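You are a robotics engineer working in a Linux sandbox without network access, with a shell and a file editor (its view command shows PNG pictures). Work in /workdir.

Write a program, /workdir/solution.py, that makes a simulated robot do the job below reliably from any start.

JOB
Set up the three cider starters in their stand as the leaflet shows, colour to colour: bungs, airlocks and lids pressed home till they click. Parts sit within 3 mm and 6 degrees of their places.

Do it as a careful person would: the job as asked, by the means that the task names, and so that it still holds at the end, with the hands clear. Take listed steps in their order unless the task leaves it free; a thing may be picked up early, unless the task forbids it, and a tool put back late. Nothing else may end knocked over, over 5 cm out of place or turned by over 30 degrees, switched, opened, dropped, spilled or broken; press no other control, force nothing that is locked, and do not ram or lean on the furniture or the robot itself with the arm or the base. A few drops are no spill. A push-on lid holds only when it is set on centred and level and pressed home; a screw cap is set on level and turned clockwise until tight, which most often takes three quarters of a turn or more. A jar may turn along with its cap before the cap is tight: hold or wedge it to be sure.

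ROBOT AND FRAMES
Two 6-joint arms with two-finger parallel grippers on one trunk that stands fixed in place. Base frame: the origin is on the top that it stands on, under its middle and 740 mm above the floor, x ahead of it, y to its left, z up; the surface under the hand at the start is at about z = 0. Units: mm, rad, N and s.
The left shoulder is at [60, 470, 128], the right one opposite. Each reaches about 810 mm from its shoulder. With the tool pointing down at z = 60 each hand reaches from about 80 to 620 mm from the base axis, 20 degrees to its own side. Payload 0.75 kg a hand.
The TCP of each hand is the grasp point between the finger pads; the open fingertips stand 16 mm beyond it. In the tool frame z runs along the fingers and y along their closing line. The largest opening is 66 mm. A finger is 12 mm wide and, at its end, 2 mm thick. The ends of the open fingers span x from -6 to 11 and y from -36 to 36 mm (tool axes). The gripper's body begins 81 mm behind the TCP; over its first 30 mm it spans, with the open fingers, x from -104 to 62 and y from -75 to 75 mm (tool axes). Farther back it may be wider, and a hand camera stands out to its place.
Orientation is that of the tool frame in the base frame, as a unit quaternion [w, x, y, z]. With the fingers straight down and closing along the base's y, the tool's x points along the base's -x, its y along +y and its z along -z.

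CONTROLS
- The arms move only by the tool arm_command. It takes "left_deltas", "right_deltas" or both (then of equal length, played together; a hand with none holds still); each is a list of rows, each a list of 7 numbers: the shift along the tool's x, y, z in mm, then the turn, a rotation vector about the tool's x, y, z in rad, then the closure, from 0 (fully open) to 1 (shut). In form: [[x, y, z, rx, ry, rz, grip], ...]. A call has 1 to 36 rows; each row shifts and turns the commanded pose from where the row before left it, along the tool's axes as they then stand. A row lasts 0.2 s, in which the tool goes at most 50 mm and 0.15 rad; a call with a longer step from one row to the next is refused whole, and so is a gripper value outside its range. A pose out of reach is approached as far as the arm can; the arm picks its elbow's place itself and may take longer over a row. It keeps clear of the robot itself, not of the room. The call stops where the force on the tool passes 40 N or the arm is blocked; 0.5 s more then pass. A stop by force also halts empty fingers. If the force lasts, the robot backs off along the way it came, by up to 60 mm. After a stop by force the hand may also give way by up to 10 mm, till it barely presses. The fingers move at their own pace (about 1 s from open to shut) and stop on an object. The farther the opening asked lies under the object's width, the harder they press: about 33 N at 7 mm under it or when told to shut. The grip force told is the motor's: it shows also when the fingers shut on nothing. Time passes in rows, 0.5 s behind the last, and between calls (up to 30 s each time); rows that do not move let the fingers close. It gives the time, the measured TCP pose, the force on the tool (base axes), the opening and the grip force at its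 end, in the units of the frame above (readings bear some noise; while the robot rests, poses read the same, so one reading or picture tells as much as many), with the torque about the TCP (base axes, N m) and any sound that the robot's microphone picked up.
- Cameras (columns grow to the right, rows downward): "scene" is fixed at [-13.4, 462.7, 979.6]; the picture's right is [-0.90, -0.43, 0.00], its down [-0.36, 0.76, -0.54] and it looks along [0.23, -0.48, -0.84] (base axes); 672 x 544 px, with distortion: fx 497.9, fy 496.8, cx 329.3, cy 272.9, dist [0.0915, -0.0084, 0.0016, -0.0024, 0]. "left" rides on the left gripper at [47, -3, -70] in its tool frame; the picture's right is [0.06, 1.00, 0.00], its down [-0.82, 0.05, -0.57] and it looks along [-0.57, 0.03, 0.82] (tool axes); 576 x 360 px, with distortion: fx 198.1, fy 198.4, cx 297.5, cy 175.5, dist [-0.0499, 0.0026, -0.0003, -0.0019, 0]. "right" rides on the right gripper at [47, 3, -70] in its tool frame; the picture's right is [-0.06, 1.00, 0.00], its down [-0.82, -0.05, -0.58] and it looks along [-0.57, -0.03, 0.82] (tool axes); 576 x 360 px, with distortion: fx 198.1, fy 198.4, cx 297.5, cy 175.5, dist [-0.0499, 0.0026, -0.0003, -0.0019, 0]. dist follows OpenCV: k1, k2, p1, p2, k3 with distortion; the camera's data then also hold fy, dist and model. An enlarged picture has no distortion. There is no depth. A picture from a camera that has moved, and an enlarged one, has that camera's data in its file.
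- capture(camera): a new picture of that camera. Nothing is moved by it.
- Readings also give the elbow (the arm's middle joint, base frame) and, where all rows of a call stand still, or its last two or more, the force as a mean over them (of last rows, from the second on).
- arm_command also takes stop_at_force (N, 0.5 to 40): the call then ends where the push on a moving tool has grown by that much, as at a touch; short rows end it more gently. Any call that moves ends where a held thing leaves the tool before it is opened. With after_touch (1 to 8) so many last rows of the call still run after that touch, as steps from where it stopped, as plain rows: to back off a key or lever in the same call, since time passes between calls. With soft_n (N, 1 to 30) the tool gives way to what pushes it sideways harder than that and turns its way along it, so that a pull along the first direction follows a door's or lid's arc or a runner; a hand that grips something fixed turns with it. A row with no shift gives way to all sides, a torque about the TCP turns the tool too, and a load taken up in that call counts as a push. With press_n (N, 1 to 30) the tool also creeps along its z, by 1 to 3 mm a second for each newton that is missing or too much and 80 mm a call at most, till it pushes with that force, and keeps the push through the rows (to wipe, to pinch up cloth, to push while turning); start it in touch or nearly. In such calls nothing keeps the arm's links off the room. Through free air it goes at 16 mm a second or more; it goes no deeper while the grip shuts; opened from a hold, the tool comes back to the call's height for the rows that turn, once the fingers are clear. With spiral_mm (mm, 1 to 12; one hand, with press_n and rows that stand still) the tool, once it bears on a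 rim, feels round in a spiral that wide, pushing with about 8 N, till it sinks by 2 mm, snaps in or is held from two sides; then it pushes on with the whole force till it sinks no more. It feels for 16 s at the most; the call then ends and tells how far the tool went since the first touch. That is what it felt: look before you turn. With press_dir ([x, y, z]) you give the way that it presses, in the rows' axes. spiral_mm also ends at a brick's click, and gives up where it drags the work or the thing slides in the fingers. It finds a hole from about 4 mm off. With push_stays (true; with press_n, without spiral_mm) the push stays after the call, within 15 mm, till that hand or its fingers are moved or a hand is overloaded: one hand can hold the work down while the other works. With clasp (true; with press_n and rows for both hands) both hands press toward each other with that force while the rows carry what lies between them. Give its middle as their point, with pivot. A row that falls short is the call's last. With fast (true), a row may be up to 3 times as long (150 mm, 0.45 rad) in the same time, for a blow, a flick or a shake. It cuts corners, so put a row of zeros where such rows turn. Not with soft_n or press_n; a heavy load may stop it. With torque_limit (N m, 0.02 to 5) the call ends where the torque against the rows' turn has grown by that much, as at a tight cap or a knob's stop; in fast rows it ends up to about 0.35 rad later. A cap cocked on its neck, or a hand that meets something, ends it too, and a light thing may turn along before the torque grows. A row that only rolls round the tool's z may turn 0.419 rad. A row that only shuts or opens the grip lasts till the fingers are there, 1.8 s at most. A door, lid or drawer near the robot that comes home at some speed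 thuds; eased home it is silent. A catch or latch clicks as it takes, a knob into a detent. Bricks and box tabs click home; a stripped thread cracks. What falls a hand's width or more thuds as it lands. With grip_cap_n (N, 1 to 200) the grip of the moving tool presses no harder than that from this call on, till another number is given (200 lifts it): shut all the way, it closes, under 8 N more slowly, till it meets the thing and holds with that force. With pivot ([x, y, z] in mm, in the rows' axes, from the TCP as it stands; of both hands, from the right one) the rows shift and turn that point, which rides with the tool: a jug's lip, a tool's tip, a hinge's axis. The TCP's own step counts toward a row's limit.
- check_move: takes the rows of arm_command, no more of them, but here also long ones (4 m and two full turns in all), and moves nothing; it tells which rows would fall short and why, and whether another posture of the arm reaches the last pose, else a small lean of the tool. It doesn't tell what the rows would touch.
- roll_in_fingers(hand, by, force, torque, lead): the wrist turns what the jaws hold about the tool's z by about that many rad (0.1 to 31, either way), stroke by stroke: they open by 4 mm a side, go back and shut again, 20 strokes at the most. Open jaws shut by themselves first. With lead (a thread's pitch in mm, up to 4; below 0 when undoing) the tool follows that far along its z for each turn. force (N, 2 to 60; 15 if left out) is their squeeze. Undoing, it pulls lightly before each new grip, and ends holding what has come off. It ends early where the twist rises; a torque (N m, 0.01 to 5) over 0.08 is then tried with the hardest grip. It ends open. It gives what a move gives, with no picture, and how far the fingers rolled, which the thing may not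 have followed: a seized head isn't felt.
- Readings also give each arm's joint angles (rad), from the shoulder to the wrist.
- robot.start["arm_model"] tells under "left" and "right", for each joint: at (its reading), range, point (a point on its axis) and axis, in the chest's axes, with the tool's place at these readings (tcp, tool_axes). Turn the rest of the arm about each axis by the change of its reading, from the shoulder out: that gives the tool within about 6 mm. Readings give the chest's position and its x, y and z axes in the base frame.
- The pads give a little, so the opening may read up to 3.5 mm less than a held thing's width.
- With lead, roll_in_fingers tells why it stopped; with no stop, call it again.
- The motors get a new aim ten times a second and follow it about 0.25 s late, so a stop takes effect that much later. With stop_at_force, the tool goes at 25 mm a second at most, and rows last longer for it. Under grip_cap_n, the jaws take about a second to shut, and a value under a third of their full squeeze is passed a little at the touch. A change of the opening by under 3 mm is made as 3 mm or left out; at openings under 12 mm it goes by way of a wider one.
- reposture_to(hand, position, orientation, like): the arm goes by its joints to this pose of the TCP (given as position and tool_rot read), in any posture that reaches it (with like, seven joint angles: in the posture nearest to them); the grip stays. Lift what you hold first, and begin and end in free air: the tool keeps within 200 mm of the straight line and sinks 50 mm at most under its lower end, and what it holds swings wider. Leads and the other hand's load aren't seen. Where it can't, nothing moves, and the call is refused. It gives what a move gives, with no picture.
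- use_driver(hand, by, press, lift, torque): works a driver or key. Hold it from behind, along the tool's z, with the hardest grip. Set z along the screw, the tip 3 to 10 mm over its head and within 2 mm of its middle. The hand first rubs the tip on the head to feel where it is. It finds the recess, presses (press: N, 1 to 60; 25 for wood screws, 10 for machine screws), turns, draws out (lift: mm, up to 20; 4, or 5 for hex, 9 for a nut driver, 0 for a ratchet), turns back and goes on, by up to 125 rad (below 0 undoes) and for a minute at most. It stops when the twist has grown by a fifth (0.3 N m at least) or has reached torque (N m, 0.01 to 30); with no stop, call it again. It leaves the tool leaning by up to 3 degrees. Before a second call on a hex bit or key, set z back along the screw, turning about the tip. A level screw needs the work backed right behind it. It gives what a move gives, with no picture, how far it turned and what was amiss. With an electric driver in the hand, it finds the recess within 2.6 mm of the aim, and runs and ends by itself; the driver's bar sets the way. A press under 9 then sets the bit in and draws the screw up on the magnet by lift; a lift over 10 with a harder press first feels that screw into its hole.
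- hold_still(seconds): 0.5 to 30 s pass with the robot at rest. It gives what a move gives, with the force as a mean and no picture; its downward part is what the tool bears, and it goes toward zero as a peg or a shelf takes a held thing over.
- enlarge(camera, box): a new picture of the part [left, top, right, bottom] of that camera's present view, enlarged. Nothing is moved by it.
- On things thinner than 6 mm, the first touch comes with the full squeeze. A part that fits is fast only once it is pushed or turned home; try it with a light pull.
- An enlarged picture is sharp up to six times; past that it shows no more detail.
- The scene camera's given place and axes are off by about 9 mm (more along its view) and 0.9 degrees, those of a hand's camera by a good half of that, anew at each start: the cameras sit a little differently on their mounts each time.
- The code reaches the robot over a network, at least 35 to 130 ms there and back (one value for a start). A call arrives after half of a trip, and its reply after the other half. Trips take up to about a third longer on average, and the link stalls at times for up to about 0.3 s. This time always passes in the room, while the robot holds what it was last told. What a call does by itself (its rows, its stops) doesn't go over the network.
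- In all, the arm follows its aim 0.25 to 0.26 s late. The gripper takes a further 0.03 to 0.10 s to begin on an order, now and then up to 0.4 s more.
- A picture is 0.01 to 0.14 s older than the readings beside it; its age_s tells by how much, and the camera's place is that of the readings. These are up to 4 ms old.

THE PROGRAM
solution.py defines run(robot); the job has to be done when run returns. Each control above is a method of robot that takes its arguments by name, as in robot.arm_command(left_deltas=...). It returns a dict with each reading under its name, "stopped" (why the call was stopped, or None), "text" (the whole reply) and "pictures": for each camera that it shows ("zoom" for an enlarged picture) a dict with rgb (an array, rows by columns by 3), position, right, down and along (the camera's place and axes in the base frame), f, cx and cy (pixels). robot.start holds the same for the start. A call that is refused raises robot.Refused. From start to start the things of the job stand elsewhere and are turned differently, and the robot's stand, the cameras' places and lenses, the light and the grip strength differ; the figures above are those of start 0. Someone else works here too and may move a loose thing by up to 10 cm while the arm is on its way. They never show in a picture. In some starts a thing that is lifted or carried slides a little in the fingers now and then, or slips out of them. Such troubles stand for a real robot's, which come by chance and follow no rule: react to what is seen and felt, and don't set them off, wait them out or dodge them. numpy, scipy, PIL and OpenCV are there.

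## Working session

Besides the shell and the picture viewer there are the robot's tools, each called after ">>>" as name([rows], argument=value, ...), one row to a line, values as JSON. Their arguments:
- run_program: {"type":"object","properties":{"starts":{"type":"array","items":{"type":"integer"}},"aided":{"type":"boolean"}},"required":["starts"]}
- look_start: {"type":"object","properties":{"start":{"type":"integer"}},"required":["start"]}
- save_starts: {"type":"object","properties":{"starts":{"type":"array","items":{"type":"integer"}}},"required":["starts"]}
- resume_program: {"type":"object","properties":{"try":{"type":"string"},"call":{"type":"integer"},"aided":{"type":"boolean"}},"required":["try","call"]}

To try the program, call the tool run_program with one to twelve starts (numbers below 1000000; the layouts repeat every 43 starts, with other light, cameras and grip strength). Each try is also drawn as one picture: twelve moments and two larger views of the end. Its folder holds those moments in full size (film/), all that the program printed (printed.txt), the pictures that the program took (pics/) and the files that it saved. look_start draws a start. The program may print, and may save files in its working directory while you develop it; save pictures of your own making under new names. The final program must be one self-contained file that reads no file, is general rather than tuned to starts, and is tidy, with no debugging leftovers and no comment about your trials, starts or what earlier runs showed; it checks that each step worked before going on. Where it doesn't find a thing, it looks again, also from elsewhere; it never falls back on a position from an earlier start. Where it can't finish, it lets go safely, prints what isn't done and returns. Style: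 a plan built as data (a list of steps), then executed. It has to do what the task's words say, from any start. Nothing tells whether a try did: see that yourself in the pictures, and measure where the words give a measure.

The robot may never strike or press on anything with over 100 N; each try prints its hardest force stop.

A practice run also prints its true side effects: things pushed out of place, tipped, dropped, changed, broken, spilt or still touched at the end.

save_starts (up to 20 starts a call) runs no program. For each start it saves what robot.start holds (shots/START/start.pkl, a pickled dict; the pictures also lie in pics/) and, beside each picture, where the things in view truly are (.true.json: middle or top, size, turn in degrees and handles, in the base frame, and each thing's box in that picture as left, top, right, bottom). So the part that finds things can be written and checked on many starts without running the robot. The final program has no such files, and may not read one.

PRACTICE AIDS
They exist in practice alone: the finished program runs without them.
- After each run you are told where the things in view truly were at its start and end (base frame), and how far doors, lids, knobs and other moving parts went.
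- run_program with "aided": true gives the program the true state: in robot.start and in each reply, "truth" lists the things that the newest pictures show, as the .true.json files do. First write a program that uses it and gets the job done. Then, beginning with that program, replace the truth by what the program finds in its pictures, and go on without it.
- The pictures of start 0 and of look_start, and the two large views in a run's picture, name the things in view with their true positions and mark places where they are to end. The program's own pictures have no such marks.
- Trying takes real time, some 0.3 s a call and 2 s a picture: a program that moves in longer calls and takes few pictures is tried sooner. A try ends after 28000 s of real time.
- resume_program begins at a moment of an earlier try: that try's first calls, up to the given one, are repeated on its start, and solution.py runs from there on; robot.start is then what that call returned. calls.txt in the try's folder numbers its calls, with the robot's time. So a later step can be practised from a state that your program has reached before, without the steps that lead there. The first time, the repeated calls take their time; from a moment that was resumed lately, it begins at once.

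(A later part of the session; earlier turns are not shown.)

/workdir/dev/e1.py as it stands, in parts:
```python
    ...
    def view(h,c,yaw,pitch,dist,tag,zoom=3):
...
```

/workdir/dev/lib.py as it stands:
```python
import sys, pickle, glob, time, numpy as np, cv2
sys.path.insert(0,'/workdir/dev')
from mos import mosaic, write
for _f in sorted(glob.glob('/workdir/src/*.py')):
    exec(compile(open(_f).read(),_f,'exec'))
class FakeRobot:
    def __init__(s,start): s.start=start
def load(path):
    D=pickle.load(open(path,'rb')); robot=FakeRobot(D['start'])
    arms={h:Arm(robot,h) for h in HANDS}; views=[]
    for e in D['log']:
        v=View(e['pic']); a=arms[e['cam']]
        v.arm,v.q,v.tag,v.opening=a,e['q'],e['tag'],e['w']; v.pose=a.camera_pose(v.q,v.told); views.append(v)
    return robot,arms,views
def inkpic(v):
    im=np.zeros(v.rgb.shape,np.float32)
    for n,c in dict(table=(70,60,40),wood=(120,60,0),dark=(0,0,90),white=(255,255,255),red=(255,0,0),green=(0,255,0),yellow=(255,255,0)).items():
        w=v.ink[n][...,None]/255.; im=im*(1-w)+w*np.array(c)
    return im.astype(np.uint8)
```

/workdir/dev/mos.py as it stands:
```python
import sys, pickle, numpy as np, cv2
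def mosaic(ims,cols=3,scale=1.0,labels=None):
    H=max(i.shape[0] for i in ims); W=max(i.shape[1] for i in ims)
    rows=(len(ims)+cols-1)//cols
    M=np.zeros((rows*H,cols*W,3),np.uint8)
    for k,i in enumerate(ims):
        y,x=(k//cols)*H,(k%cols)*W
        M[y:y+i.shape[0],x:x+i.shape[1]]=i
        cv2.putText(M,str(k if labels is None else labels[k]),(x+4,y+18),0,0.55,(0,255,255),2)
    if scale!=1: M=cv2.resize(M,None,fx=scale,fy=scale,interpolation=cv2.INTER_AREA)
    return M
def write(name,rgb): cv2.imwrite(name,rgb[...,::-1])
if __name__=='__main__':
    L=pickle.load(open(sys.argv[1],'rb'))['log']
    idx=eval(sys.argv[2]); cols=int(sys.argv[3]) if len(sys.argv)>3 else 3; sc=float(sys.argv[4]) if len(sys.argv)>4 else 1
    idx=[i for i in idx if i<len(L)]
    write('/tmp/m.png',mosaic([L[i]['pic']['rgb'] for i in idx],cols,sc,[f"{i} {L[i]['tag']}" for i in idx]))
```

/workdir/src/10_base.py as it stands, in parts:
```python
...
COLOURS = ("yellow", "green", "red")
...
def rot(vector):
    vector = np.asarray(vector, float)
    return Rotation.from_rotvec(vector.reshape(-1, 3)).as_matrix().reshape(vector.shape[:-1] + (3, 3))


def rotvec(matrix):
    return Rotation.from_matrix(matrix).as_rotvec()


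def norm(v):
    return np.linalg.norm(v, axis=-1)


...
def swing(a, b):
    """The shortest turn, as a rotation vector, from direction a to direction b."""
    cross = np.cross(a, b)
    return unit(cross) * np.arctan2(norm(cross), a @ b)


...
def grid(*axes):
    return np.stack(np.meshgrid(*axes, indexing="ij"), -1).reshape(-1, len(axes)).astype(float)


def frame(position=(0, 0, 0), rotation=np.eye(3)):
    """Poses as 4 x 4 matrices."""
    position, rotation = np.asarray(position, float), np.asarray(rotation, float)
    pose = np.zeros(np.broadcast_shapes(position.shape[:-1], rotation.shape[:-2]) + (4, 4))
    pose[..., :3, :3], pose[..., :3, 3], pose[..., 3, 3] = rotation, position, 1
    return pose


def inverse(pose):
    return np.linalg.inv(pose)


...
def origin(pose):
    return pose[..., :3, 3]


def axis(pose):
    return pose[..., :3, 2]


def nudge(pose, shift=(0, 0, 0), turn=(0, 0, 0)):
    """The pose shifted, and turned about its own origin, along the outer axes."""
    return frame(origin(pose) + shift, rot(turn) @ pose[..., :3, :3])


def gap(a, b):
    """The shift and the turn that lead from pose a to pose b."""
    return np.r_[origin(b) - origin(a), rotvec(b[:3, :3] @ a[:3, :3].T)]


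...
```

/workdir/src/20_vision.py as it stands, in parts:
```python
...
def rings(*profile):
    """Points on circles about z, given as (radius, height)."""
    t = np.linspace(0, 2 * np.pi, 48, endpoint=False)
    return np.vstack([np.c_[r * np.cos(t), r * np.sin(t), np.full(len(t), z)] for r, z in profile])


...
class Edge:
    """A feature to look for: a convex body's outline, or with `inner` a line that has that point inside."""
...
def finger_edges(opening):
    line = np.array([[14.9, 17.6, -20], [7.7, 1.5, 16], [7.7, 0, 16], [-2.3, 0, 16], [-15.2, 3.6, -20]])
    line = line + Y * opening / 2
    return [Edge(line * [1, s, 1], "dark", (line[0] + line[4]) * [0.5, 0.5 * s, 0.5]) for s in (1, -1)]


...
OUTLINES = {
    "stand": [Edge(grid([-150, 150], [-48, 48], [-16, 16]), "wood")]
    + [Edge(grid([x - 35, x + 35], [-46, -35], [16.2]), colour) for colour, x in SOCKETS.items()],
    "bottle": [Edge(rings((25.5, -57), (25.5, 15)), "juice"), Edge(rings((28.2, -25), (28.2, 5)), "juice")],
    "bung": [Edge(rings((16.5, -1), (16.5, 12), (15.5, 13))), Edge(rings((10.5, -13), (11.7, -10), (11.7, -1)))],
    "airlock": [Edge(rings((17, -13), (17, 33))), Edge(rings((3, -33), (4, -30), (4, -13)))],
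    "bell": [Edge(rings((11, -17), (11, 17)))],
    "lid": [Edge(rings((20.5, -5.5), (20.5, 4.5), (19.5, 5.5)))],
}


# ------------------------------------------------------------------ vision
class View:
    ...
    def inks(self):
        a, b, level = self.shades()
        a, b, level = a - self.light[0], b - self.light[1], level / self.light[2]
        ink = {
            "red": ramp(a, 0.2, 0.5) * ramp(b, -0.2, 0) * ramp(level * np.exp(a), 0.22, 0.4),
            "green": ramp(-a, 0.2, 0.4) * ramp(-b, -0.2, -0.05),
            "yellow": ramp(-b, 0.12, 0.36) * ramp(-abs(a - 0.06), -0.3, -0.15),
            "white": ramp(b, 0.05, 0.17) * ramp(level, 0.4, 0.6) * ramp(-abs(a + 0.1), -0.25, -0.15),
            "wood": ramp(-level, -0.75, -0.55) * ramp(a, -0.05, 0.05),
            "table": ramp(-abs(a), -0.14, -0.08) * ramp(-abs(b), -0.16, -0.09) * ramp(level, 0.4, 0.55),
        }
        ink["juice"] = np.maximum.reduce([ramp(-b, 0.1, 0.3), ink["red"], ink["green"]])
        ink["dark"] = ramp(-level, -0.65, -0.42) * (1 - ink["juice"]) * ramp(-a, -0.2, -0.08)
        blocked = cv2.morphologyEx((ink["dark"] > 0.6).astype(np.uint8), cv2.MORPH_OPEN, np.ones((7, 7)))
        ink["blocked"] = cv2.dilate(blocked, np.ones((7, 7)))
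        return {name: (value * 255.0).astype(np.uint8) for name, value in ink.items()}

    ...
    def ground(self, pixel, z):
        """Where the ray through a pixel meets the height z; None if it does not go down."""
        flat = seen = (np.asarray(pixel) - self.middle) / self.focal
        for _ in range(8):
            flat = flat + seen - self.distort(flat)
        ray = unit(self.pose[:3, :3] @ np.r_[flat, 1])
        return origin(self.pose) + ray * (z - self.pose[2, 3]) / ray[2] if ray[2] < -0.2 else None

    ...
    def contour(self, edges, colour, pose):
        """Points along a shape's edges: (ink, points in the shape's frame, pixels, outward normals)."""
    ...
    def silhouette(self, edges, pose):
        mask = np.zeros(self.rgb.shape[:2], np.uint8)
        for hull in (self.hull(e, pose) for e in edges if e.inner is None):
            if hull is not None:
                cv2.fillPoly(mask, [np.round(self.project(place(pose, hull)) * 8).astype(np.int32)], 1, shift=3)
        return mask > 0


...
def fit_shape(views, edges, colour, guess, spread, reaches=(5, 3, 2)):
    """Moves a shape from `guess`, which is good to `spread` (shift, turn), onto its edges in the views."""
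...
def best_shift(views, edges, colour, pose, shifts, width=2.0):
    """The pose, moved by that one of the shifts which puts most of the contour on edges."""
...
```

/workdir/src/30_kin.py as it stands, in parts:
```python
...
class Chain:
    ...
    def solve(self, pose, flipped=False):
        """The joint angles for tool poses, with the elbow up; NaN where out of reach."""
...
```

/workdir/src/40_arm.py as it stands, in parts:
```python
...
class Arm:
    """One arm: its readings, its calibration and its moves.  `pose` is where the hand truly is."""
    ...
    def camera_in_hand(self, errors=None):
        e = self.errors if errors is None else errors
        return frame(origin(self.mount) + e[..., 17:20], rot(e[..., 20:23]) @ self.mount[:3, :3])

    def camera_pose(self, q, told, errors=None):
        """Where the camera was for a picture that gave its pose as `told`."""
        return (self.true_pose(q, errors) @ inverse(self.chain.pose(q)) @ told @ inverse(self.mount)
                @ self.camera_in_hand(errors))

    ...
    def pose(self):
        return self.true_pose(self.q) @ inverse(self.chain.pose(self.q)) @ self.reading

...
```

View /tmp/m.png

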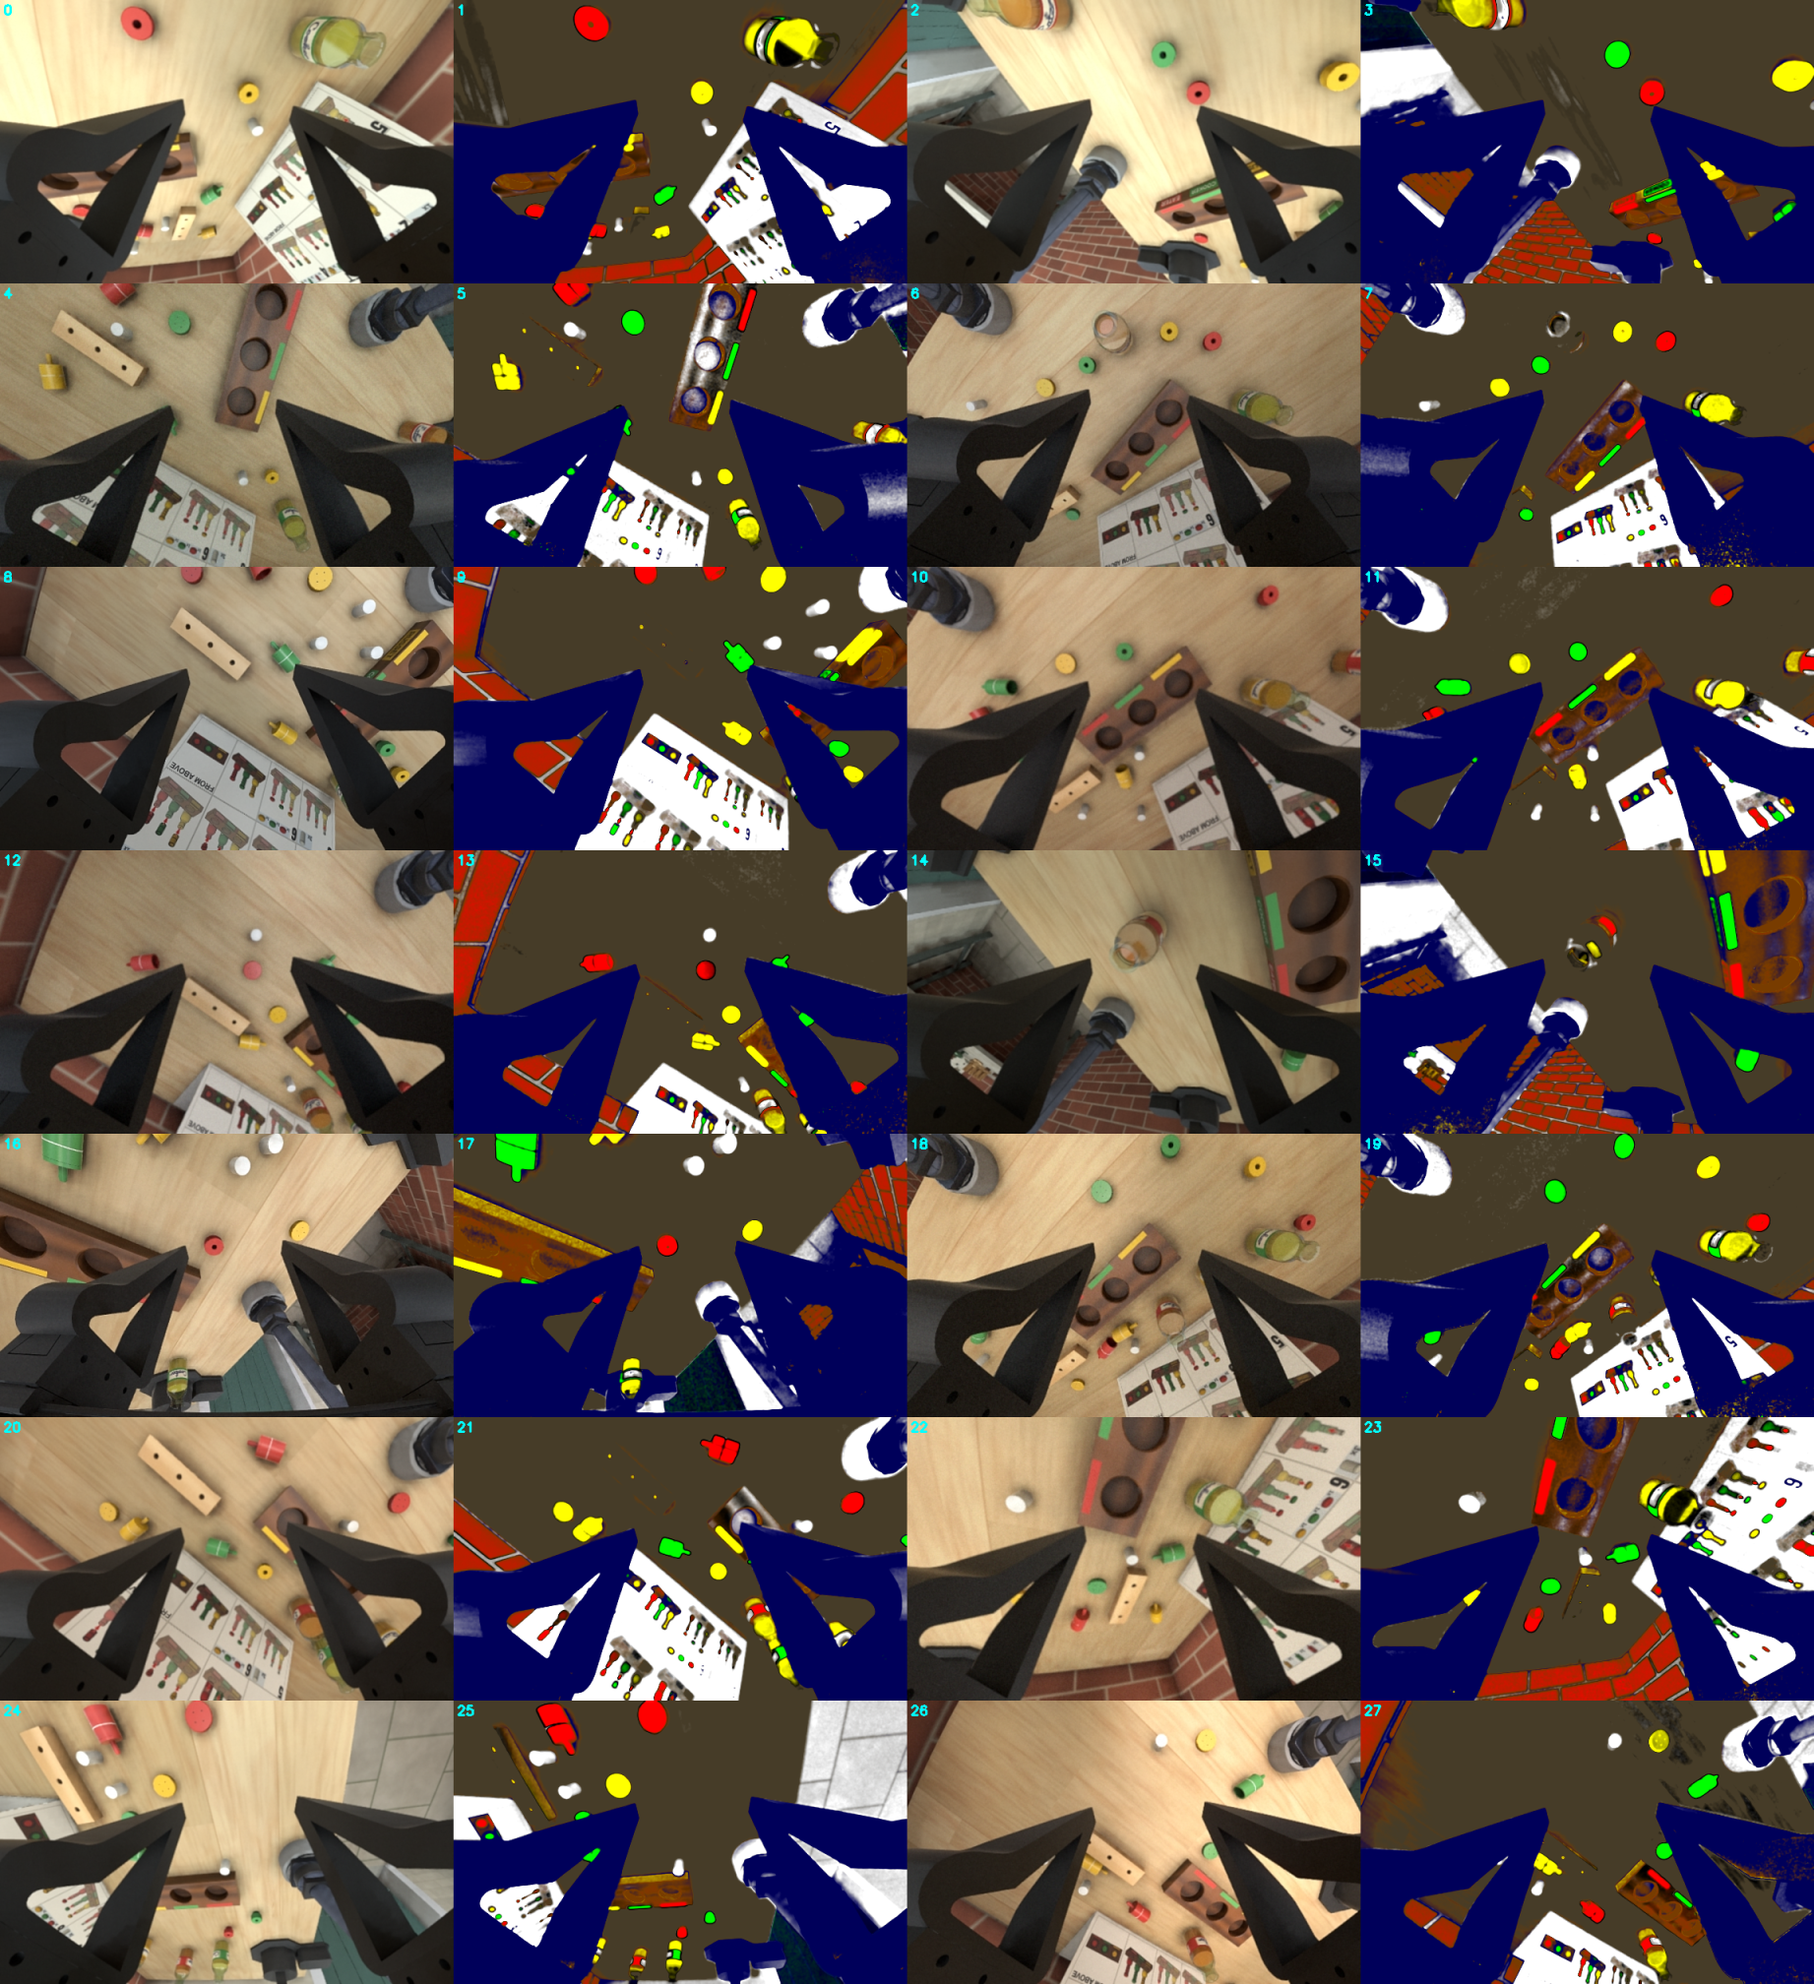

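```bash
cd /workdir && python3 - <<'EOF'
import re
s=open('src/20_vision.py').read()
s=s.replace('''        blocked = cv2.morphologyEx((ink["dark"] > 0.6).astype(np.uint8), cv2.MORPH_OPEN, np.ones((7, 7)))
        ink["blocked"] = cv2.dilate(blocked, np.ones((7, 7)))
''','''        _, labels = cv2.connectedComponents(cv2.morphologyEx(np.uint8(ink["dark"] > 0.6), cv2.MORPH_OPEN, np.ones((5, 5))))
        fingers = np.isin(labels, np.r_[labels[-1], labels[:, 0], labels[:, -1]]) & (labels > 0)
        ink["blocked"] = cv2.dilate(np.uint8(fingers), np.ones((7, 7)))
''')
s+='''

def rest_poses(kind, yaws=12):
    """The ways in which a small part can rest on the table, over the origin."""
    poses = []
    for tilt, z in RESTS[kind]:
        lying = 0.1 < tilt < 3
        for yaw in np.arange(yaws if lying else 1) * 2 * np.pi / yaws:
            poses.append(frame(z * Z, rot(yaw * Z) @ rot(tilt * Y)))
    return poses


def blobs(view, colour):
    """The patches of one colour that could be a small part on the table: (mask, middle)."""
    mask = cv2.morphologyEx(np.uint8(view.ink[colour] > 110), cv2.MORPH_CLOSE, np.ones((3, 3)))
    count, labels, stats, middles = cv2.connectedComponentsWithStats(mask)
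    for k in range(1, count):
        spot = view.ground(middles[k], 15)
        if spot is None or stats[k, 4] < 50:
            continue
        local = view.local(spot)
        area = stats[k, 4] * local[2] ** 3 / norm(local) / view.focal.prod()
        if norm(local) < 620 and 220 < area < 2900:
            outline = cv2.findContours(np.uint8(labels == k), cv2.RETR_EXTERNAL, cv2.CHAIN_APPROX_SIMPLE)[0]
            blob = cv2.drawContours(np.zeros_like(mask), outline, -1, 1, -1)
            around = cv2.dilate(blob, np.ones((13, 13))) > cv2.dilate(blob, np.ones((7, 7)))
            if np.mean(np.maximum(view.ink["table"], view.ink["wood"])[around]) > 130:
                yield blob > 0, middles[k]


def overlap(view, blob, kind, pose):
    shape = view.silhouette(OUTLINES[kind], pose)
    return (shape & blob).sum() / max((shape | blob).sum(), 1)


def recognise(view, colour, blob, middle, doubt):
    """The kind of part that matches a blob best, as (overlap, kind, fit); the camera's pose is good to `doubt`."""
    best = (0, None, None)
    for kind in ("bell",) if colour == "white" else ("bung", "airlock", "lid"):
        guesses = [nudge(pose, view.ground(middle, pose[2, 3]) * [1, 1, 0]) for pose in rest_poses(kind)]
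        scores = [overlap(view, blob, kind, pose) for pose in guesses]
        for k in np.argsort(scores)[::-1][:3]:
            if scores[k] > max(0.5, max(scores) - 0.1):
                spread = [10, 10, doubt[0], doubt[1], doubt[1], 0.3]
                fit = fit_shape([view], OUTLINES[kind], colour, guesses[k], spread, (4, 3, 2))
                score = overlap(view, blob, kind, fit.pose) * fit.support
                if score > best[0]:
                    best = (score, kind, fit)
    return best
'''
s=s.replace('''    "lid": [Edge(rings((20.5, -5.5), (20.5, 4.5), (19.5, 5.5)))],
}
''','''    "lid": [Edge(rings((20.5, -5.5), (20.5, 4.5), (19.5, 5.5)))],
}
RESTS = {"bung": [(0, 13)], "airlock": [(np.pi / 2, 17)], "bell": [(0, 17)], "lid": [(0, 5.5)]}
''')
open('src/20_vision.py','w').write(s)
EOF
cat >> dev/lib.py <<'EOF'
def truth_list(start):
    out=[]
    for t in start['truth']:
        n=t['name']; w=n.split()
        kind={'bottle stand':'stand','float bell':'bell','airlock holder':'holder','leaflet':'leaflet'}.get(n) or {'bottle':'bottle','bung':'bung','airlock':'airlock','lid':'lid'}[w[-1]]
        out.append((kind,w[0] if w[0] in COLOURS else ('white' if kind=='bell' else None),t))
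    return out
def draw(im,v,edges,colour,pose,c=(255,0,255),S=1):
    for ink,pts,px,nr,keep in v.contour(edges,colour,pose):
        for p in px[keep]: cv2.circle(im,tuple(np.round((p+.5)*S-.5).astype(int)),0 if S==1 else 1,c,-1)
EOF
cat > /tmp/t.py <<'EOF'
exec(open('/workdir/dev/lib.py').read())
r,a,V=load(f'runs/010_start0/log.pkl')
print(r.start['truth'][:2] if isinstance(r.start['truth'],list) else r.start['truth'].keys())
t=time.time()
for i,v in enumerate(V):
    for c in COLOURS+('white',):
        for b,m in blobs(v,c):
            s,k,f=recognise(v,c,b,m,(8,.05))
            if k: print(i,c,k,'%.2f sup %.2f sight %.2f'%(s,f.support,f.in_sight),origin(f.pose).round(),np.degrees(np.arctan2(*axis(f.pose)[1::-1])).round() if k=='airlock' else '')
print(time.time()-t)
EOF
python3 /tmp/t.py
```

```text
[{'name': 'bottle stand', 'centre': [218.0, -155.0, 16.0], 'size': [300.0, 96.0, 32.0], 'yaw': -159.0, 'tilt': 0, 'foot_top_z': [0.0, 32.0]}, {'name': 'yellow starter bottle', 'centre': [405.0, 260.0, 61.0], 'size': [56.0, 56.0, 122.0], 'yaw': -155.0, 'tilt': 0, 'foot_top_z': [0.0, 122.0]}]
0 yellow bung 0.88 sup 0.97 sight 0.82 [364.  63.  10.] 
0 green bung 0.84 sup 1.00 sight 0.92 [185. 182.  11.] 
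0 red bung 0.84 sup 1.00 sight 1.00 [206. 113.  10.] 
2 red bung 0.21 sup 0.37 sight 1.00 [672. 124.  14.] 
2 red airlock 0.28 sup 0.52 sight 0.72 [786. 217.  18.] -30.0
3 yellow bung 0.13 sup 0.22 sight 0.43 [417. 268.   7.] 
4 yellow airlock 0.59 sup 0.69 sight 0.66 [418. 255.  -4.] 86.0
4 yellow bung 0.80 sup 0.91 sight 1.00 [391.  93.   5.] 
4 green airlock 0.63 sup 0.91 sight 1.00 [ 390. -141.    4.] -111.0
4 red bung 0.25 sup 0.50 sight 1.00 [735.  90.  15.] 
4 white bell 0.41 sup 0.73 sight 1.00 [426.  39.   9.] 
5 yellow bung 0.91 sup 0.94 sight 1.00 [402.  73.   9.] 
5 green airlock 0.75 sup 0.95 sight 0.80 [ 406. -195.   -3.] -124.0
5 white bell 0.73 sup 0.94 sight 1.00 [439.  15.  13.] 
6 yellow airlock 0.41 sup 0.58 sight 1.00 [532. 187.  34.] -7.0
6 yellow lid 0.84 sup 0.92 sight 1.00 [432.  56. -13.] 
6 yellow airlock 0.67 sup 1.00 sight 1.00 [ 434. -405.   12.] 49.0
6 green airlock 0.64 sup 0.89 sight 1.00 [ 418. -205.    6.] -125.0
6 red bung 0.92 sup 0.98 sight 1.00 [258. 116.  11.] 
6 red lid 0.20 sup 0.32 sight 1.00 [872. 176.   9.] 
6 red lid 0.55 sup 1.00 sight 0.36 [ 134. -262.    5.] 
6 red lid 0.67 sup 0.88 sight 0.64 [ 255. -361.    7.] 
6 white bell 0.61 sup 0.89 sight 1.00 [455.   3.  15.] 
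6 white bell 0.40 sup 0.75 sight 1.00 [ 308. -324.   12.] 
7 yellow bung 0.90 sup 1.00 sight 1.00 [404.  56.   6.] 
7 green bung 0.85 sup 0.97 sight 1.00 [217. 181.   6.] 
7 green lid 0.72 sup 1.00 sight 1.00 [ 224. -281.    2.] 
7 red bung 0.79 sup 1.00 sight 0.76 [242. 111.  13.] 
7 red airlock 0.56 sup 0.84 sight 0.76 [  90. -124.    8.] -165.0
7 white bell 0.54 sup 0.76 sight 1.00 [442.  -7.  11.] 
8 yellow bung 0.93 sup 0.98 sight 1.00 [403.  59.   9.] 
8 red bung 0.83 sup 1.00 sight 0.77 [243. 111.  12.] 
8 white bell 0.64 sup 0.76 sight 0.79 [443.  -7.   8.] 
9 yellow airlock 0.41 sup 0.51 sight 0.71 [ 61. 345.  12.] 146.0
9 yellow bung 0.91 sup 0.98 sight 0.88 [414.  45.   8.] 
9 green bung 0.92 sup 1.00 sight 1.00 [231. 170.   9.] 
9 red bung 0.89 sup 0.97 sight 0.97 [253. 100.  11.] 
9 red airlock 0.61 sup 0.85 sight 1.00 [  92. -128.   16.] 18.0
9 red lid 0.65 sup 1.00 sight 0.68 [ 110. -305.    3.] 
10 yellow airlock 0.18 sup 0.33 sight 0.64 [111. 308.   4.] 80.0
10 yellow airlock 0.48 sup 0.73 sight 1.00 [273. -72.  22.] -169.0
10 green bung 0.73 sup 0.93 sight 0.62 [227. 165.  13.] 
10 green airlock 0.50 sup 0.74 sight 1.00 [ 185. -104.   13.] 10.0
10 green lid 0.59 sup 1.00 sight 1.00 [ 222. -289.    3.] 
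10 red bung 0.85 sup 1.00 sight 1.00 [249.  94.  11.] 
10 red airlock 0.53 sup 0.75 sight 1.00 [ 100. -123.   17.] -158.0
10 red lid 0.63 sup 1.00 sight 0.79 [ 102. -299.    3.] 
11 yellow bung 0.89 sup 0.97 sight 0.78 [395.  62.   9.] 
11 green bung 0.78 sup 1.00 sight 1.00 [218. 184.   8.] 
11 green airlock 0.44 sup 0.80 sight 0.86 [180. -69.  17.] 21.0
11 red bung 0.67 sup 0.92 sight 1.00 [239. 114.   7.] 
11 red airlock 0.53 sup 0.75 sight 1.00 [ 92. -90.  18.] 13.0
12 yellow lid 0.92 sup 1.00 sight 1.00 [ 244. -541.   -0.] 
12 yellow bung 0.74 sup 1.00 sight 1.00 [363. -43.  -3.] 
12 yellow airlock 0.83 sup 0.90 sight 1.00 [ 484. -488.   11.] 39.0
12 green bung 0.74 sup 0.86 sight 1.00 [ 251. -361.    6.] 
12 red airlock 0.93 sup 1.00 sight 1.00 [ 265. -463.    8.] -16.0
12 red airlock 0.15 sup 0.27 sight 0.83 [ 406. -969.   28.] -8.0
12 white bell 0.71 sup 0.89 sight 1.00 [ 262. -602.   13.] 
12 white bell 0.71 sup 0.77 sight 1.00 [ 330. -421.   13.] 
12 white bell 0.65 sup 0.97 sight 1.00 [405. -88.   3.] 
13 yellow bung 0.76 sup 0.92 sight 0.23 [ 251. -536.   15.] 
13 yellow airlock 0.43 sup 0.52 sight 1.00 [ 487. -485.   12.] 39.0
13 red bung 0.16 sup 0.37 sight 0.51 [ 270. -463.   15.] 
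13 red airlock 0.39 sup 0.67 sight 0.72 [ 285. -468.    8.] 164.0
13 white bell 0.85 sup 0.95 sight 0.71 [ 263. -601.   16.] 
13 white bell 0.86 sup 0.92 sight 1.00 [ 331. -420.   10.] 
14 yellow airlock 0.90 sup 0.98 sight 1.00 [ 484. -499.   21.] 37.0
14 red airlock 0.20 sup 0.32 sight 1.00 [ 776. -532.   24.] 105.0
15 yellow lid 0.86 sup 0.94 sight 1.00 [ 258. -551.   15.] 
15 yellow airlock 0.73 sup 0.97 sight 0.64 [ 504. -496.   28.] 43.0
15 green airlock 0.41 sup 0.48 sight 0.60 [ 433. -257.   -1.] -116.0
15 red airlock 0.90 sup 0.97 sight 1.00 [ 279. -467.   27.] -14.0
15 red bung 0.19 sup 0.33 sight 0.72 [ 843. -467.   12.] 
15 white bell 0.72 sup 0.90 sight 1.00 [ 345. -428.   14.] 
15 white bell 0.82 sup 1.00 sight 1.00 [ 272. -626.   23.] 
16 yellow bung 0.70 sup 0.91 sight 1.00 [391. -35.  -1.] 
16 yellow lid 0.57 sup 0.85 sight 1.00 [427.  32.   5.] 
16 yellow airlock 0.92 sup 0.98 sight 1.00 [ 512. -494.   33.] 39.0
16 yellow airlock 0.46 sup 0.61 sight 1.00 [441. 110.  13.] 38.0
16 green airlock 0.88 sup 0.98 sight 1.00 [ 447. -259.    0.] -116.0
16 white bell 0.64 sup 0.97 sight 1.00 [435. -74.   2.] 
17 yellow lid 0.45 sup 0.66 sight 1.00 [396. 166.   7.] 
17 yellow bung 0.84 sup 0.91 sight 1.00 [421.  10.   6.] 
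17 yellow lid 0.38 sup 0.61 sight 1.00 [462.  99.   4.] 
17 yellow airlock 0.39 sup 0.52 sight 1.00 [478. 154.  29.] 27.0
17 yellow airlock 0.71 sup 0.89 sight 1.00 [ 562. -532.   30.] 50.0
17 green airlock 0.90 sup 0.98 sight 1.00 [ 474. -255.   22.] -114.0
17 red airlock 0.65 sup 0.74 sight 0.56 [ 332. -477.   34.] 158.0
17 white bell 0.23 sup 0.39 sight 0.50 [ 346. -164.   21.] 
17 white bell 0.76 sup 0.95 sight 1.00 [ 385. -438.   22.] 
17 white bell 0.78 sup 0.97 sight 1.00 [470. -38.  12.] 
18 yellow bung 0.85 sup 0.92 sight 1.00 [433.  46.  12.] 
18 yellow lid 0.42 sup 0.67 sight 1.00 [478. 148.   6.] 
18 white bell 0.73 sup 0.89 sight 1.00 [485.  -4.  18.] 
19 yellow airlock 0.83 sup 0.92 sight 1.00 [ 542. -496.   35.] 42.0
19 yellow bung 0.95 sup 1.00 sight 1.00 [428.  25.   7.] 
19 yellow lid 0.48 sup 0.76 sight 1.00 [472. 114.   6.] 
19 yellow airlock 0.38 sup 0.58 sight 1.00 [507. 181.  17.] -164.0
19 green lid 0.83 sup 0.92 sight 1.00 [ 298. -346.    2.] 
19 red airlock 0.61 sup 0.73 sight 0.59 [ 332. -466.   22.] 159.0
19 white bell 0.68 sup 0.88 sight 1.00 [ 383. -420.   16.] 
19 white bell 0.69 sup 0.91 sight 1.00 [475. -26.  13.] 
20 yellow bung 0.89 sup 0.91 sight 0.71 [430.  30.  -0.] 
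20 white bell 0.81 sup 0.94 sight 0.70 [475. -25.  12.] 
21 yellow bung 0.93 sup 0.98 sight 1.00 [421.  59.   8.] 
21 red airlock 0.16 sup 0.29 sight 0.45 [-172. -505.   18.] -163.0
21 white bell 0.41 sup 0.51 sight 1.00 [ 205. -187.   23.] 
22 yellow lid 0.43 sup 0.80 sight 1.00 [105. 230.   7.] 
22 green lid 0.87 sup 0.94 sight 1.00 [ 319. -307.   20.] 
22 green airlock 0.85 sup 0.91 sight 1.00 [ 509. -202.   34.] -117.0
22 green bung 0.66 sup 1.00 sight 1.00 [238. 151.   8.] 
22 red lid 0.92 sup 1.00 sight 0.47 [ 200. -348.    5.] 
22 red bung 0.83 sup 1.00 sight 1.00 [272.  92.  10.] 
22 white bell 0.71 sup 0.83 sight 0.95 [ 435. -388.   18.] 
23 yellow bung 0.80 sup 1.00 sight 1.00 [388.   7.   1.] 
23 yellow lid 0.58 sup 0.79 sight 1.00 [428.  75.   7.] 
23 green airlock 0.95 sup 0.98 sight 0.57 [ 441. -227.    8.] -115.0
23 green lid 0.77 sup 0.86 sight 1.00 [ 272. -334.    2.] 
23 red lid 0.80 sup 1.00 sight 1.00 [ 155. -372.    5.] 
23 white bell 0.65 sup 0.92 sight 1.00 [434. -29.   1.] 
3.2625045776367188
```

```bash
cd /workdir && cat > src/50_calib.py <<'EOF'


# ------------------------------------------------------------- calibration

@dataclass(eq=False)
class Landmark:
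    """Something that stood still while it was seen: its pose, first guess and the spread of that guess."""
    pose: np.ndarray
    spread: np.ndarray
    round: bool = True

    def __post_init__(self):
        self.guess = self.pose


class Sighting:
    """What one fit says about a landmark's pose in the camera's frame."""

    def __init__(self, view, landmark, fit, in_hand=False):
        self.arm, self.q, self.told = view.arm, view.q, view.told
        self.landmark, self.in_hand = landmark, in_hand
        self.seen = inverse(view.pose) @ fit.pose
        turn = np.kron(np.eye(2), view.pose[:3, :3].T)
        information, pull = turn @ fit.information @ turn.T, turn @ fit.pull
        ray, noise = origin(self.seen), np.eye(6) * 0.01 ** 2 if in_hand else np.eye(6) * 0.04 ** 2
        noise[:3, :3] = np.eye(3) * (0.2 + 0.002 * norm(ray)) ** 2 + np.outer(ray, ray) * (0.004 + 4e-5 * norm(ray)) ** 2
        dull = np.linalg.inv(np.eye(6) + information @ noise)
        self.root = np.linalg.cholesky((dull @ information + information @ dull.T) / 2 + np.diag([1e-4] * 3 + [1] * 3)).T
        self.offset = np.linalg.solve(self.root.T, dull @ pull)

    def miss(self, camera):
        """The weighted miss, and its slope by a shift and turn of the landmark."""
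        now = inverse(camera) @ self.landmark.pose
        change = gap(self.seen, now)
        if self.landmark.round:
            change[3:] = swing(axis(self.seen), axis(now))
        return self.root @ change + self.offset, self.root @ np.kron(np.eye(2), camera[:3, :3].T)


def calibrate(arms, sightings, limits=(4, 3)):
    """Adjusts the arms' errors and the landmarks to the sightings; misses beyond a limit count little."""
    count = len(Arm.ERROR_SPREAD)
    landmarks = list(dict.fromkeys(s.landmark for s in sightings))
    column = {landmark: 2 * count + 6 * k for k, landmark in enumerate(landmarks)}
    spread = np.hstack([Arm.ERROR_SPREAD] * 2 + [landmark.spread for landmark in landmarks])
    probes = np.r_[np.zeros((1, count)), np.diag(Arm.ERROR_SPREAD * 1e-3)][:, None]
    for limit in limits:
        normal = np.diag(1 / spread ** 2)
        pull = normal @ np.hstack([arm.errors for arm in arms] + [gap(m.guess, m.pose) for m in landmarks])
        for index, arm in enumerate(arms):
            own = [s for s in sightings if s.arm is arm]
            if not own:
                continue
            cameras = arm.camera_pose(np.array([s.q for s in own]), np.array([s.told for s in own]), arm.errors + probes)
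            cameras[:, [s.in_hand for s in own]] = arm.camera_in_hand(arm.errors + probes)
            turns = cameras[1:, :, :3, :3] @ np.swapaxes(cameras[0, :, :3, :3], -1, -2)
            turns = turns[..., [2, 0, 1], [1, 2, 0]] / (Arm.ERROR_SPREAD * 1e-3)[:, None, None]
            shifts = (origin(cameras[1:]) - origin(cameras[0])) / (Arm.ERROR_SPREAD * 1e-3)[:, None, None]
            for k, sighting in enumerate(own):
                miss, slope = sighting.miss(cameras[0, k])
                lever = origin(sighting.landmark.pose) - origin(cameras[0, k])
                slope = np.c_[-slope @ np.c_[shifts[:, k] + np.cross(turns[:, k], lever), turns[:, k]].T, slope]
                at = np.r_[index * count + np.arange(count), column[sighting.landmark] + np.arange(6)]
                sighting.error = norm(miss)
                weight = 1 / (1 + (sighting.error / limit) ** 2)
                normal[np.ix_(at, at)] += weight * slope.T @ slope
                pull[at] += weight * slope.T @ miss
        change = -spread * np.linalg.solve(normal * np.outer(spread, spread), pull * spread)
        for index, arm in enumerate(arms):
            arm.errors = arm.errors + change[index * count:][:count]
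        for landmark, k in column.items():
            landmark.pose = nudge(landmark.pose, change[k:k + 3], change[k + 3:k + 6])
EOF
cat > /tmp/t2.py <<'EOF'
exec(open('/workdir/dev/lib.py').read())
def fingers(v):
    a=v.arm; keep=v.pose; v.pose=a.camera_in_hand()
    E=finger_edges(v.opening)
    g=best_shift([v],E,None,frame(),grid(np.arange(-14,14.1,1.5),np.arange(-14,14.1,1.5),[-8,0,8]),4)
    f=fit_shape([v],E,None,g,[5,5,8,.02,.02,.03],(12,8,5,3,2))
    s=Sighting(v,Landmark(frame(),np.r_[[.1]*3,[1e-3]*3],False),f,True) if f.support>0.5 else None
    im=v.rgb.copy(); draw(im,v,E,None,f.pose); v.pose=keep
    return s,f,im
def cluster(found,radius):
    out=[]
    while found:
        P=np.array([origin(f.pose)[:2] for _,_,f in found]); w=np.array([s for s,_,_ in found])**4
        near=norm(P[:,None]-P)<radius
        k=np.argmax(near@w+1e-3*w); out.append([found[k]]+[found[i] for i in np.flatnonzero(near[k]) if i!=k]); found=[found[i] for i in np.flatnonzero(~near[k])]
    return out
def survey(arms,V,verbose=False):
    fs=[]
    for v in V:
        if v.tag=='f':
            s,f,im=fingers(v); ims.append(im)
            if verbose: print('fingers',f.support,gap(frame(),f.pose).round(3))
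            if s: fs.append(s)
    for doubt,radius,least,limits in (((8,.05),90,.72,(60,40,25,15,10,7,5,4,3,3)),((1.5,.01),15,.6,(6,4,3,3,3))):
        found={}
        for v in V:
            v.pose=v.arm.camera_pose(v.q,v.told)
            for c in COLOURS+('white',)*(radius<50):
                for b,m in blobs(v,c):
                    s,k,f=recognise(v,c,b,m,doubt)
                    if s>least and f.in_sight>.6: found.setdefault((k,c),[]).append((s,v,f))
        S=list(fs); things={}
        for (k,c),L in found.items():
            for n,cl in enumerate(cluster(L,radius)[:3 if k=='bell' else 1]):
                p=cl[0][2].pose; rest=min(rest_poses(k,360),key=lambda r:norm(axis(r)-axis(p)))
                lm=Landmark(nudge(rest,origin(p)*[1,1,0]),np.r_[100,100,.1,1e-3,1e-3,.5]); things[(k,c,n)]=lm
                S+=[Sighting(v,lm,f) for s,v,f in cl]
        calibrate(list(arms.values()),S,limits)
        if verbose: print(len(S),np.percentile([s.error for s in S],[25,50,75,90,100]).round(1))
    for v in V: v.pose=v.arm.camera_pose(v.q,v.told)
    return things,S
def align(r,things):
    T=truth_list(r.start); A=[];B=[];N=[]
    for (k,c,n),lm in things.items():
        cand=[np.array(t['centre'][:2]) for kk,cc,t in T if kk==k and cc==c]
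        if cand: A.append(origin(lm.pose)[:2]); B.append(min(cand,key=lambda p:norm(p-A[-1]))); N.append((k,c))
    A=np.array(A);B=np.array(B); ok=norm(A-B)<40
    for _ in range(2):
        a,b=A[ok]-A[ok].mean(0),B[ok]-B[ok].mean(0); th=np.arctan2((a[:,0]*b[:,1]-a[:,1]*b[:,0]).sum(),(a*b).sum())
        R=rot(th*Z)[:2,:2]; t=B[ok].mean(0)-R@A[ok].mean(0); e=norm(A@R.T+t-B); ok=e<6
    return frame(np.r_[t,0],rot(th*Z)),e,N
ims=[]
if __name__=='__main__':
  for st in eval(sys.argv[1]):
    r,arms,V=load(f'runs/010_start{st}/log.pkl'); t=time.time()
    things,S=survey(arms,V,True)
    G,e,N=align(r,things)
    print('start',st,'n',len(things),'gauge',origin(G)[:2].round(1),np.degrees(rotvec(G[:3,:3])[2]).round(2),'err',e.round(1),'t %.1f'%(time.time()-t))
    print('   missing',[(k,c) for k in('bung','airlock','lid') for c in COLOURS if (k,c,0) not in things], 'bad',[n for n,x in zip(N,e) if x>4])
  write('/tmp/m.png',mosaic(ims[:16],4,.8))
EOF
python3 /tmp/t2.py "range(12)"
```

```text
fingers 0.986784140969163 [ 4.783e+00  2.197e+00  2.050e+00 -4.000e-03  2.000e-03 -2.000e-03]
fingers 0.9955947136563876 [ 4.779e+00  2.196e+00  2.053e+00 -4.000e-03  2.000e-03 -2.000e-03]
fingers 0.9958333333333333 [-4.265e+00 -7.290e+00 -7.340e-01 -0.000e+00 -3.000e-03 -5.000e-03]
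fingers 0.9875 [-4.262e+00 -7.281e+00 -7.310e-01 -0.000e+00 -2.000e-03 -5.000e-03]
47 [0.9 1.4 1.8 2.3 5.9]
71 [0.8 1.  1.5 2.  3.3]
start 0 n 12 gauge [-5.  -1.8] -0.23 err [0.7 1.2 0.8 1.3 0.8 0.7 0.8 0.9 0.7 0.4 0.7 1.4] t 6.7
   missing [] bad []
fingers 0.9961089494163424 [-3.830e+00 -1.182e+00  8.142e+00  6.000e-03  1.100e-02  9.000e-03]
fingers 1.0 [-3.836e+00 -1.196e+00  8.197e+00  6.000e-03  1.100e-02  9.000e-03]
fingers 0.9954128440366973 [ 1.652 -1.931 -2.448 -0.004  0.016 -0.009]
fingers 0.9908256880733946 [ 1.647 -1.944 -2.481 -0.004  0.015 -0.009]
38 [0.7 1.  1.2 1.8 4. ]
70 [0.6 0.8 1.1 1.6 3.1]
start 1 n 12 gauge [-6.   0.2] 0.28 err [0.1 0.2 0.3 0.4 0.1 0.2 0.3 0.2 0.7 0.3 1.  0.2] t 6.7
   missing [] bad []
fingers 1.0 [ 0.112  0.619 -0.741  0.005  0.001 -0.001]
fingers 0.9912280701754386 [ 0.087  0.613 -0.689  0.006 -0.001 -0.001]
fingers 0.9914163090128756 [ 7.004e+00  4.502e+00  5.560e+00 -6.000e-03 -6.000e-03  1.100e-02]
fingers 0.9957081545064378 [ 6.998e+00  4.485e+00  5.585e+00 -6.000e-03 -5.000e-03  1.100e-02]
53 [ 0.8  1.1  1.9  3.6 72.2]
72 [0.7 0.9 1.4 2.  2.9]
start 2 n 12 gauge [-2.2  2. ] -0.04 err [1.1 0.5 0.7 1.6 1.5 0.6 0.9 0.3 0.7 0.4 0.6 0.7] t 7.2
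   missing [] bad []
fingers 0.995575221238938 [-3.108  2.257 -3.455  0.008  0.007  0.012]
fingers 1.0 [-3.112  2.25  -3.445  0.007  0.007  0.011]
fingers 0.9847328244274809 [-7.242e+00 -6.200e-01  7.351e+00 -2.000e-03  4.000e-03 -5.000e-03]
fingers 1.0 [-7.261e+00 -6.710e-01  7.386e+00 -4.000e-03  4.000e-03 -6.000e-03]
53 [ 0.9  1.3  2.   2.4 69. ]
82 [0.8 1.1 1.3 1.9 3.9]
start 3 n 12 gauge [-1.9  0. ] 0.08 err [  0.8   0.8   1.3   1.4   1.3   1.2   1.3   1.    0.8 280.7   0.5   0.7] t 8.3
   missing [] bad [('bung', 'yellow')]
fingers 0.68 [ 2.345e+00 -6.340e-01 -6.860e-01 -1.000e-03 -9.000e-03  9.000e-03]
fingers 1.0 [ 4.278e+00 -2.982e+00 -5.952e+00  0.000e+00 -2.000e-03 -8.000e-03]
fingers 0.9649122807017544 [ 0.958  1.367 -0.295  0.004  0.004 -0.003]
fingers 0.9912280701754386 [ 0.964  1.28  -0.34   0.003  0.005 -0.005]
50 [ 0.7  1.1  1.8  2.3 66.2]
78 [0.8 1.1 1.6 1.9 8.7]
start 4 n 12 gauge [ 1.7 -1. ] 0.44 err [1.5 0.4 0.2 0.4 0.4 1.  0.3 0.7 1.3 0.3 0.8 2.6] t 7.6
   missing [] bad []
fingers 0.991304347826087 [-7.170e-01  2.489e+00  4.000e-02  1.000e-03 -2.000e-03 -5.000e-03]
fingers 0.991304347826087 [-7.260e-01  2.464e+00  1.000e-01  0.000e+00 -2.000e-03 -5.000e-03]
fingers 0.9908256880733946 [ 5.787e+00  5.585e+00  4.780e-01  1.000e-03 -4.000e-03  7.000e-03]
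fingers 0.9954128440366973 [ 5.781e+00  5.562e+00  5.240e-01  0.000e+00 -3.000e-03  6.000e-03]
52 [0.6 1.  1.5 2.2 3.3]
74 [0.6 0.8 1.2 1.6 7. ]
start 5 n 12 gauge [-3.8  1.3] -0.17 err [1.1 1.7 1.6 0.7 0.2 0.4 1.  1.7 0.5 0.7 1.4 0.8] t 8.0
   missing [] bad []
fingers 0.996 [-3.105e+00 -2.402e+00  5.440e+00  1.500e-02  1.000e-03  2.000e-03]
fingers 0.972 [-3.097e+00 -2.400e+00  5.423e+00  1.500e-02  1.000e-03  2.000e-03]
fingers 1.0 [-5.8060e+00 -9.0100e-01  1.4305e+01 -8.0000e-03  2.0000e-03 -5.0000e-03]
fingers 0.966542750929368 [-5.8050e+00 -9.4500e-01  1.4295e+01 -9.0000e-03  1.0000e-03 -6.0000e-03]
46 [0.8 1.  1.6 2.8 7.3]
78 [0.6 0.8 1.3 1.6 2.7]
start 6 n 12 gauge [-5.9  0.1] 0.5 err [1.400e+00 7.000e-01 6.000e-01 4.000e-01 7.000e-01 2.000e-01 2.000e-01
 1.100e+00 1.000e-01 5.026e+02 1.000e+00 6.000e-01] t 7.7
   missing [] bad [('bung', 'green')]
fingers 0.9957081545064378 [-1.588  4.224  0.268  0.     0.006  0.006]
fingers 0.9828326180257511 [-1.586e+00  4.225e+00  2.580e-01  1.000e-03  6.000e-03  6.000e-03]
fingers 0.991701244813278 [ 1.000e-02 -3.420e-01  5.166e+00 -3.000e-03 -2.000e-03 -5.000e-03]
fingers 0.9958677685950413 [-9.000e-03 -3.700e-01  5.234e+00 -3.000e-03 -2.000e-03 -5.000e-03]
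50 [ 0.7  0.9  1.6  2.3 77.2]
69 [0.7 0.9 1.3 1.8 3.2]
start 7 n 12 gauge [-3.9 -1.1] 0.51 err [0.6 0.2 1.1 0.9 0.2 1.  0.7 0.1 0.6 0.3 0.4 0.5] t 8.0
   missing [] bad []
fingers 1.0 [2.267e+00 3.542e+00 6.300e-01 1.000e-03 4.000e-03 4.000e-03]
fingers 0.9737991266375546 [2.264e+00 3.558e+00 6.760e-01 1.000e-03 4.000e-03 4.000e-03]
fingers 0.9831223628691983 [ 1.174e+00  1.219e+00  3.275e+00 -2.000e-03  0.000e+00  0.000e+00]
fingers 0.9662447257383966 [ 1.179e+00  1.177e+00  3.269e+00 -3.000e-03  1.000e-03 -1.000e-03]
55 [ 0.8  1.2  1.8  2.4 72.9]
72 [ 0.9  1.1  1.4  2.1 71.4]
start 8 n 11 gauge [-0.3  2.1] -0.76 err [1.  0.3 0.6 1.  0.8 0.8 0.5 1.4 0.8 0.2 1.2] t 8.1
   missing [] bad []
fingers 0.9954545454545455 [ 1.610e-01 -2.880e-01 -3.201e+00  1.000e-03  2.000e-03  1.300e-02]
fingers 1.0 [ 1.470e-01 -3.060e-01 -3.211e+00  1.000e-03  2.000e-03  1.200e-02]
fingers 0.9487179487179487 [ 3.103e+00  5.311e+00  3.474e+00  2.000e-03  8.000e-03 -1.200e-02]
fingers 1.0 [ 3.118e+00  5.227e+00  3.311e+00  1.000e-03  7.000e-03 -1.300e-02]
45 [ 0.8  1.3  1.6  3.7 52.1]
74 [ 0.7  1.1  1.4  1.8 69.5]
start 9 n 12 gauge [-1.3 -0.4] -0.73 err [1.  1.1 0.9 0.8 0.8 0.4 0.7 1.1 0.9 1.2 3.2 0.7] t 7.7
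   missing [] bad []
fingers 1.0 [-3.3710e+00  6.0000e-02  1.0488e+01 -4.0000e-03 -7.0000e-03  4.0000e-03]
fingers 0.9393939393939394 [-3.3890e+00  6.7000e-02  1.0535e+01 -4.0000e-03 -7.0000e-03  3.0000e-03]
fingers 0.9720930232558139 [ 8.122e+00  3.629e+00 -4.820e-01  5.000e-03 -8.000e-03  1.000e-03]
fingers 0.9767441860465116 [ 8.108e+00  3.591e+00 -4.480e-01  3.000e-03 -6.000e-03  1.000e-03]
40 [ 0.7  1.1  1.7  2.7 40.1]
62 [0.8 1.1 1.6 2.1 3.7]
start 10 n 12 gauge [-4.7  1.5] -0.26 err [0.7 0.2 0.6 0.6 0.6 1.1 0.5 0.8 0.3 0.6 0.2 0.3] t 7.7
   missing [] bad []
fingers 0.9956521739130435 [-4.538e+00  9.720e-01 -3.129e+00 -6.000e-03 -6.000e-03 -2.000e-03]
fingers 1.0 [-4.542e+00  9.640e-01 -3.128e+00 -6.000e-03 -6.000e-03 -2.000e-03]
fingers 0.9504504504504504 [ 4.366  2.94  -0.237 -0.01  -0.005  0.   ]
fingers 0.9864864864864865 [ 4.341e+00  2.914e+00 -2.160e-01 -1.100e-02 -5.000e-03 -1.000e-03]
34 [0.6 0.9 1.7 3.3 6.6]
73 [0.8 1.1 1.4 2.5 3.6]
start 11 n 12 gauge [-0.6 -1.3] -0.13 err [0.9 1.2 1.9 3.8 1.5 0.9 0.8 1.2 0.3 1.9 1.3 1.2] t 8.0
   missing [] bad []
```

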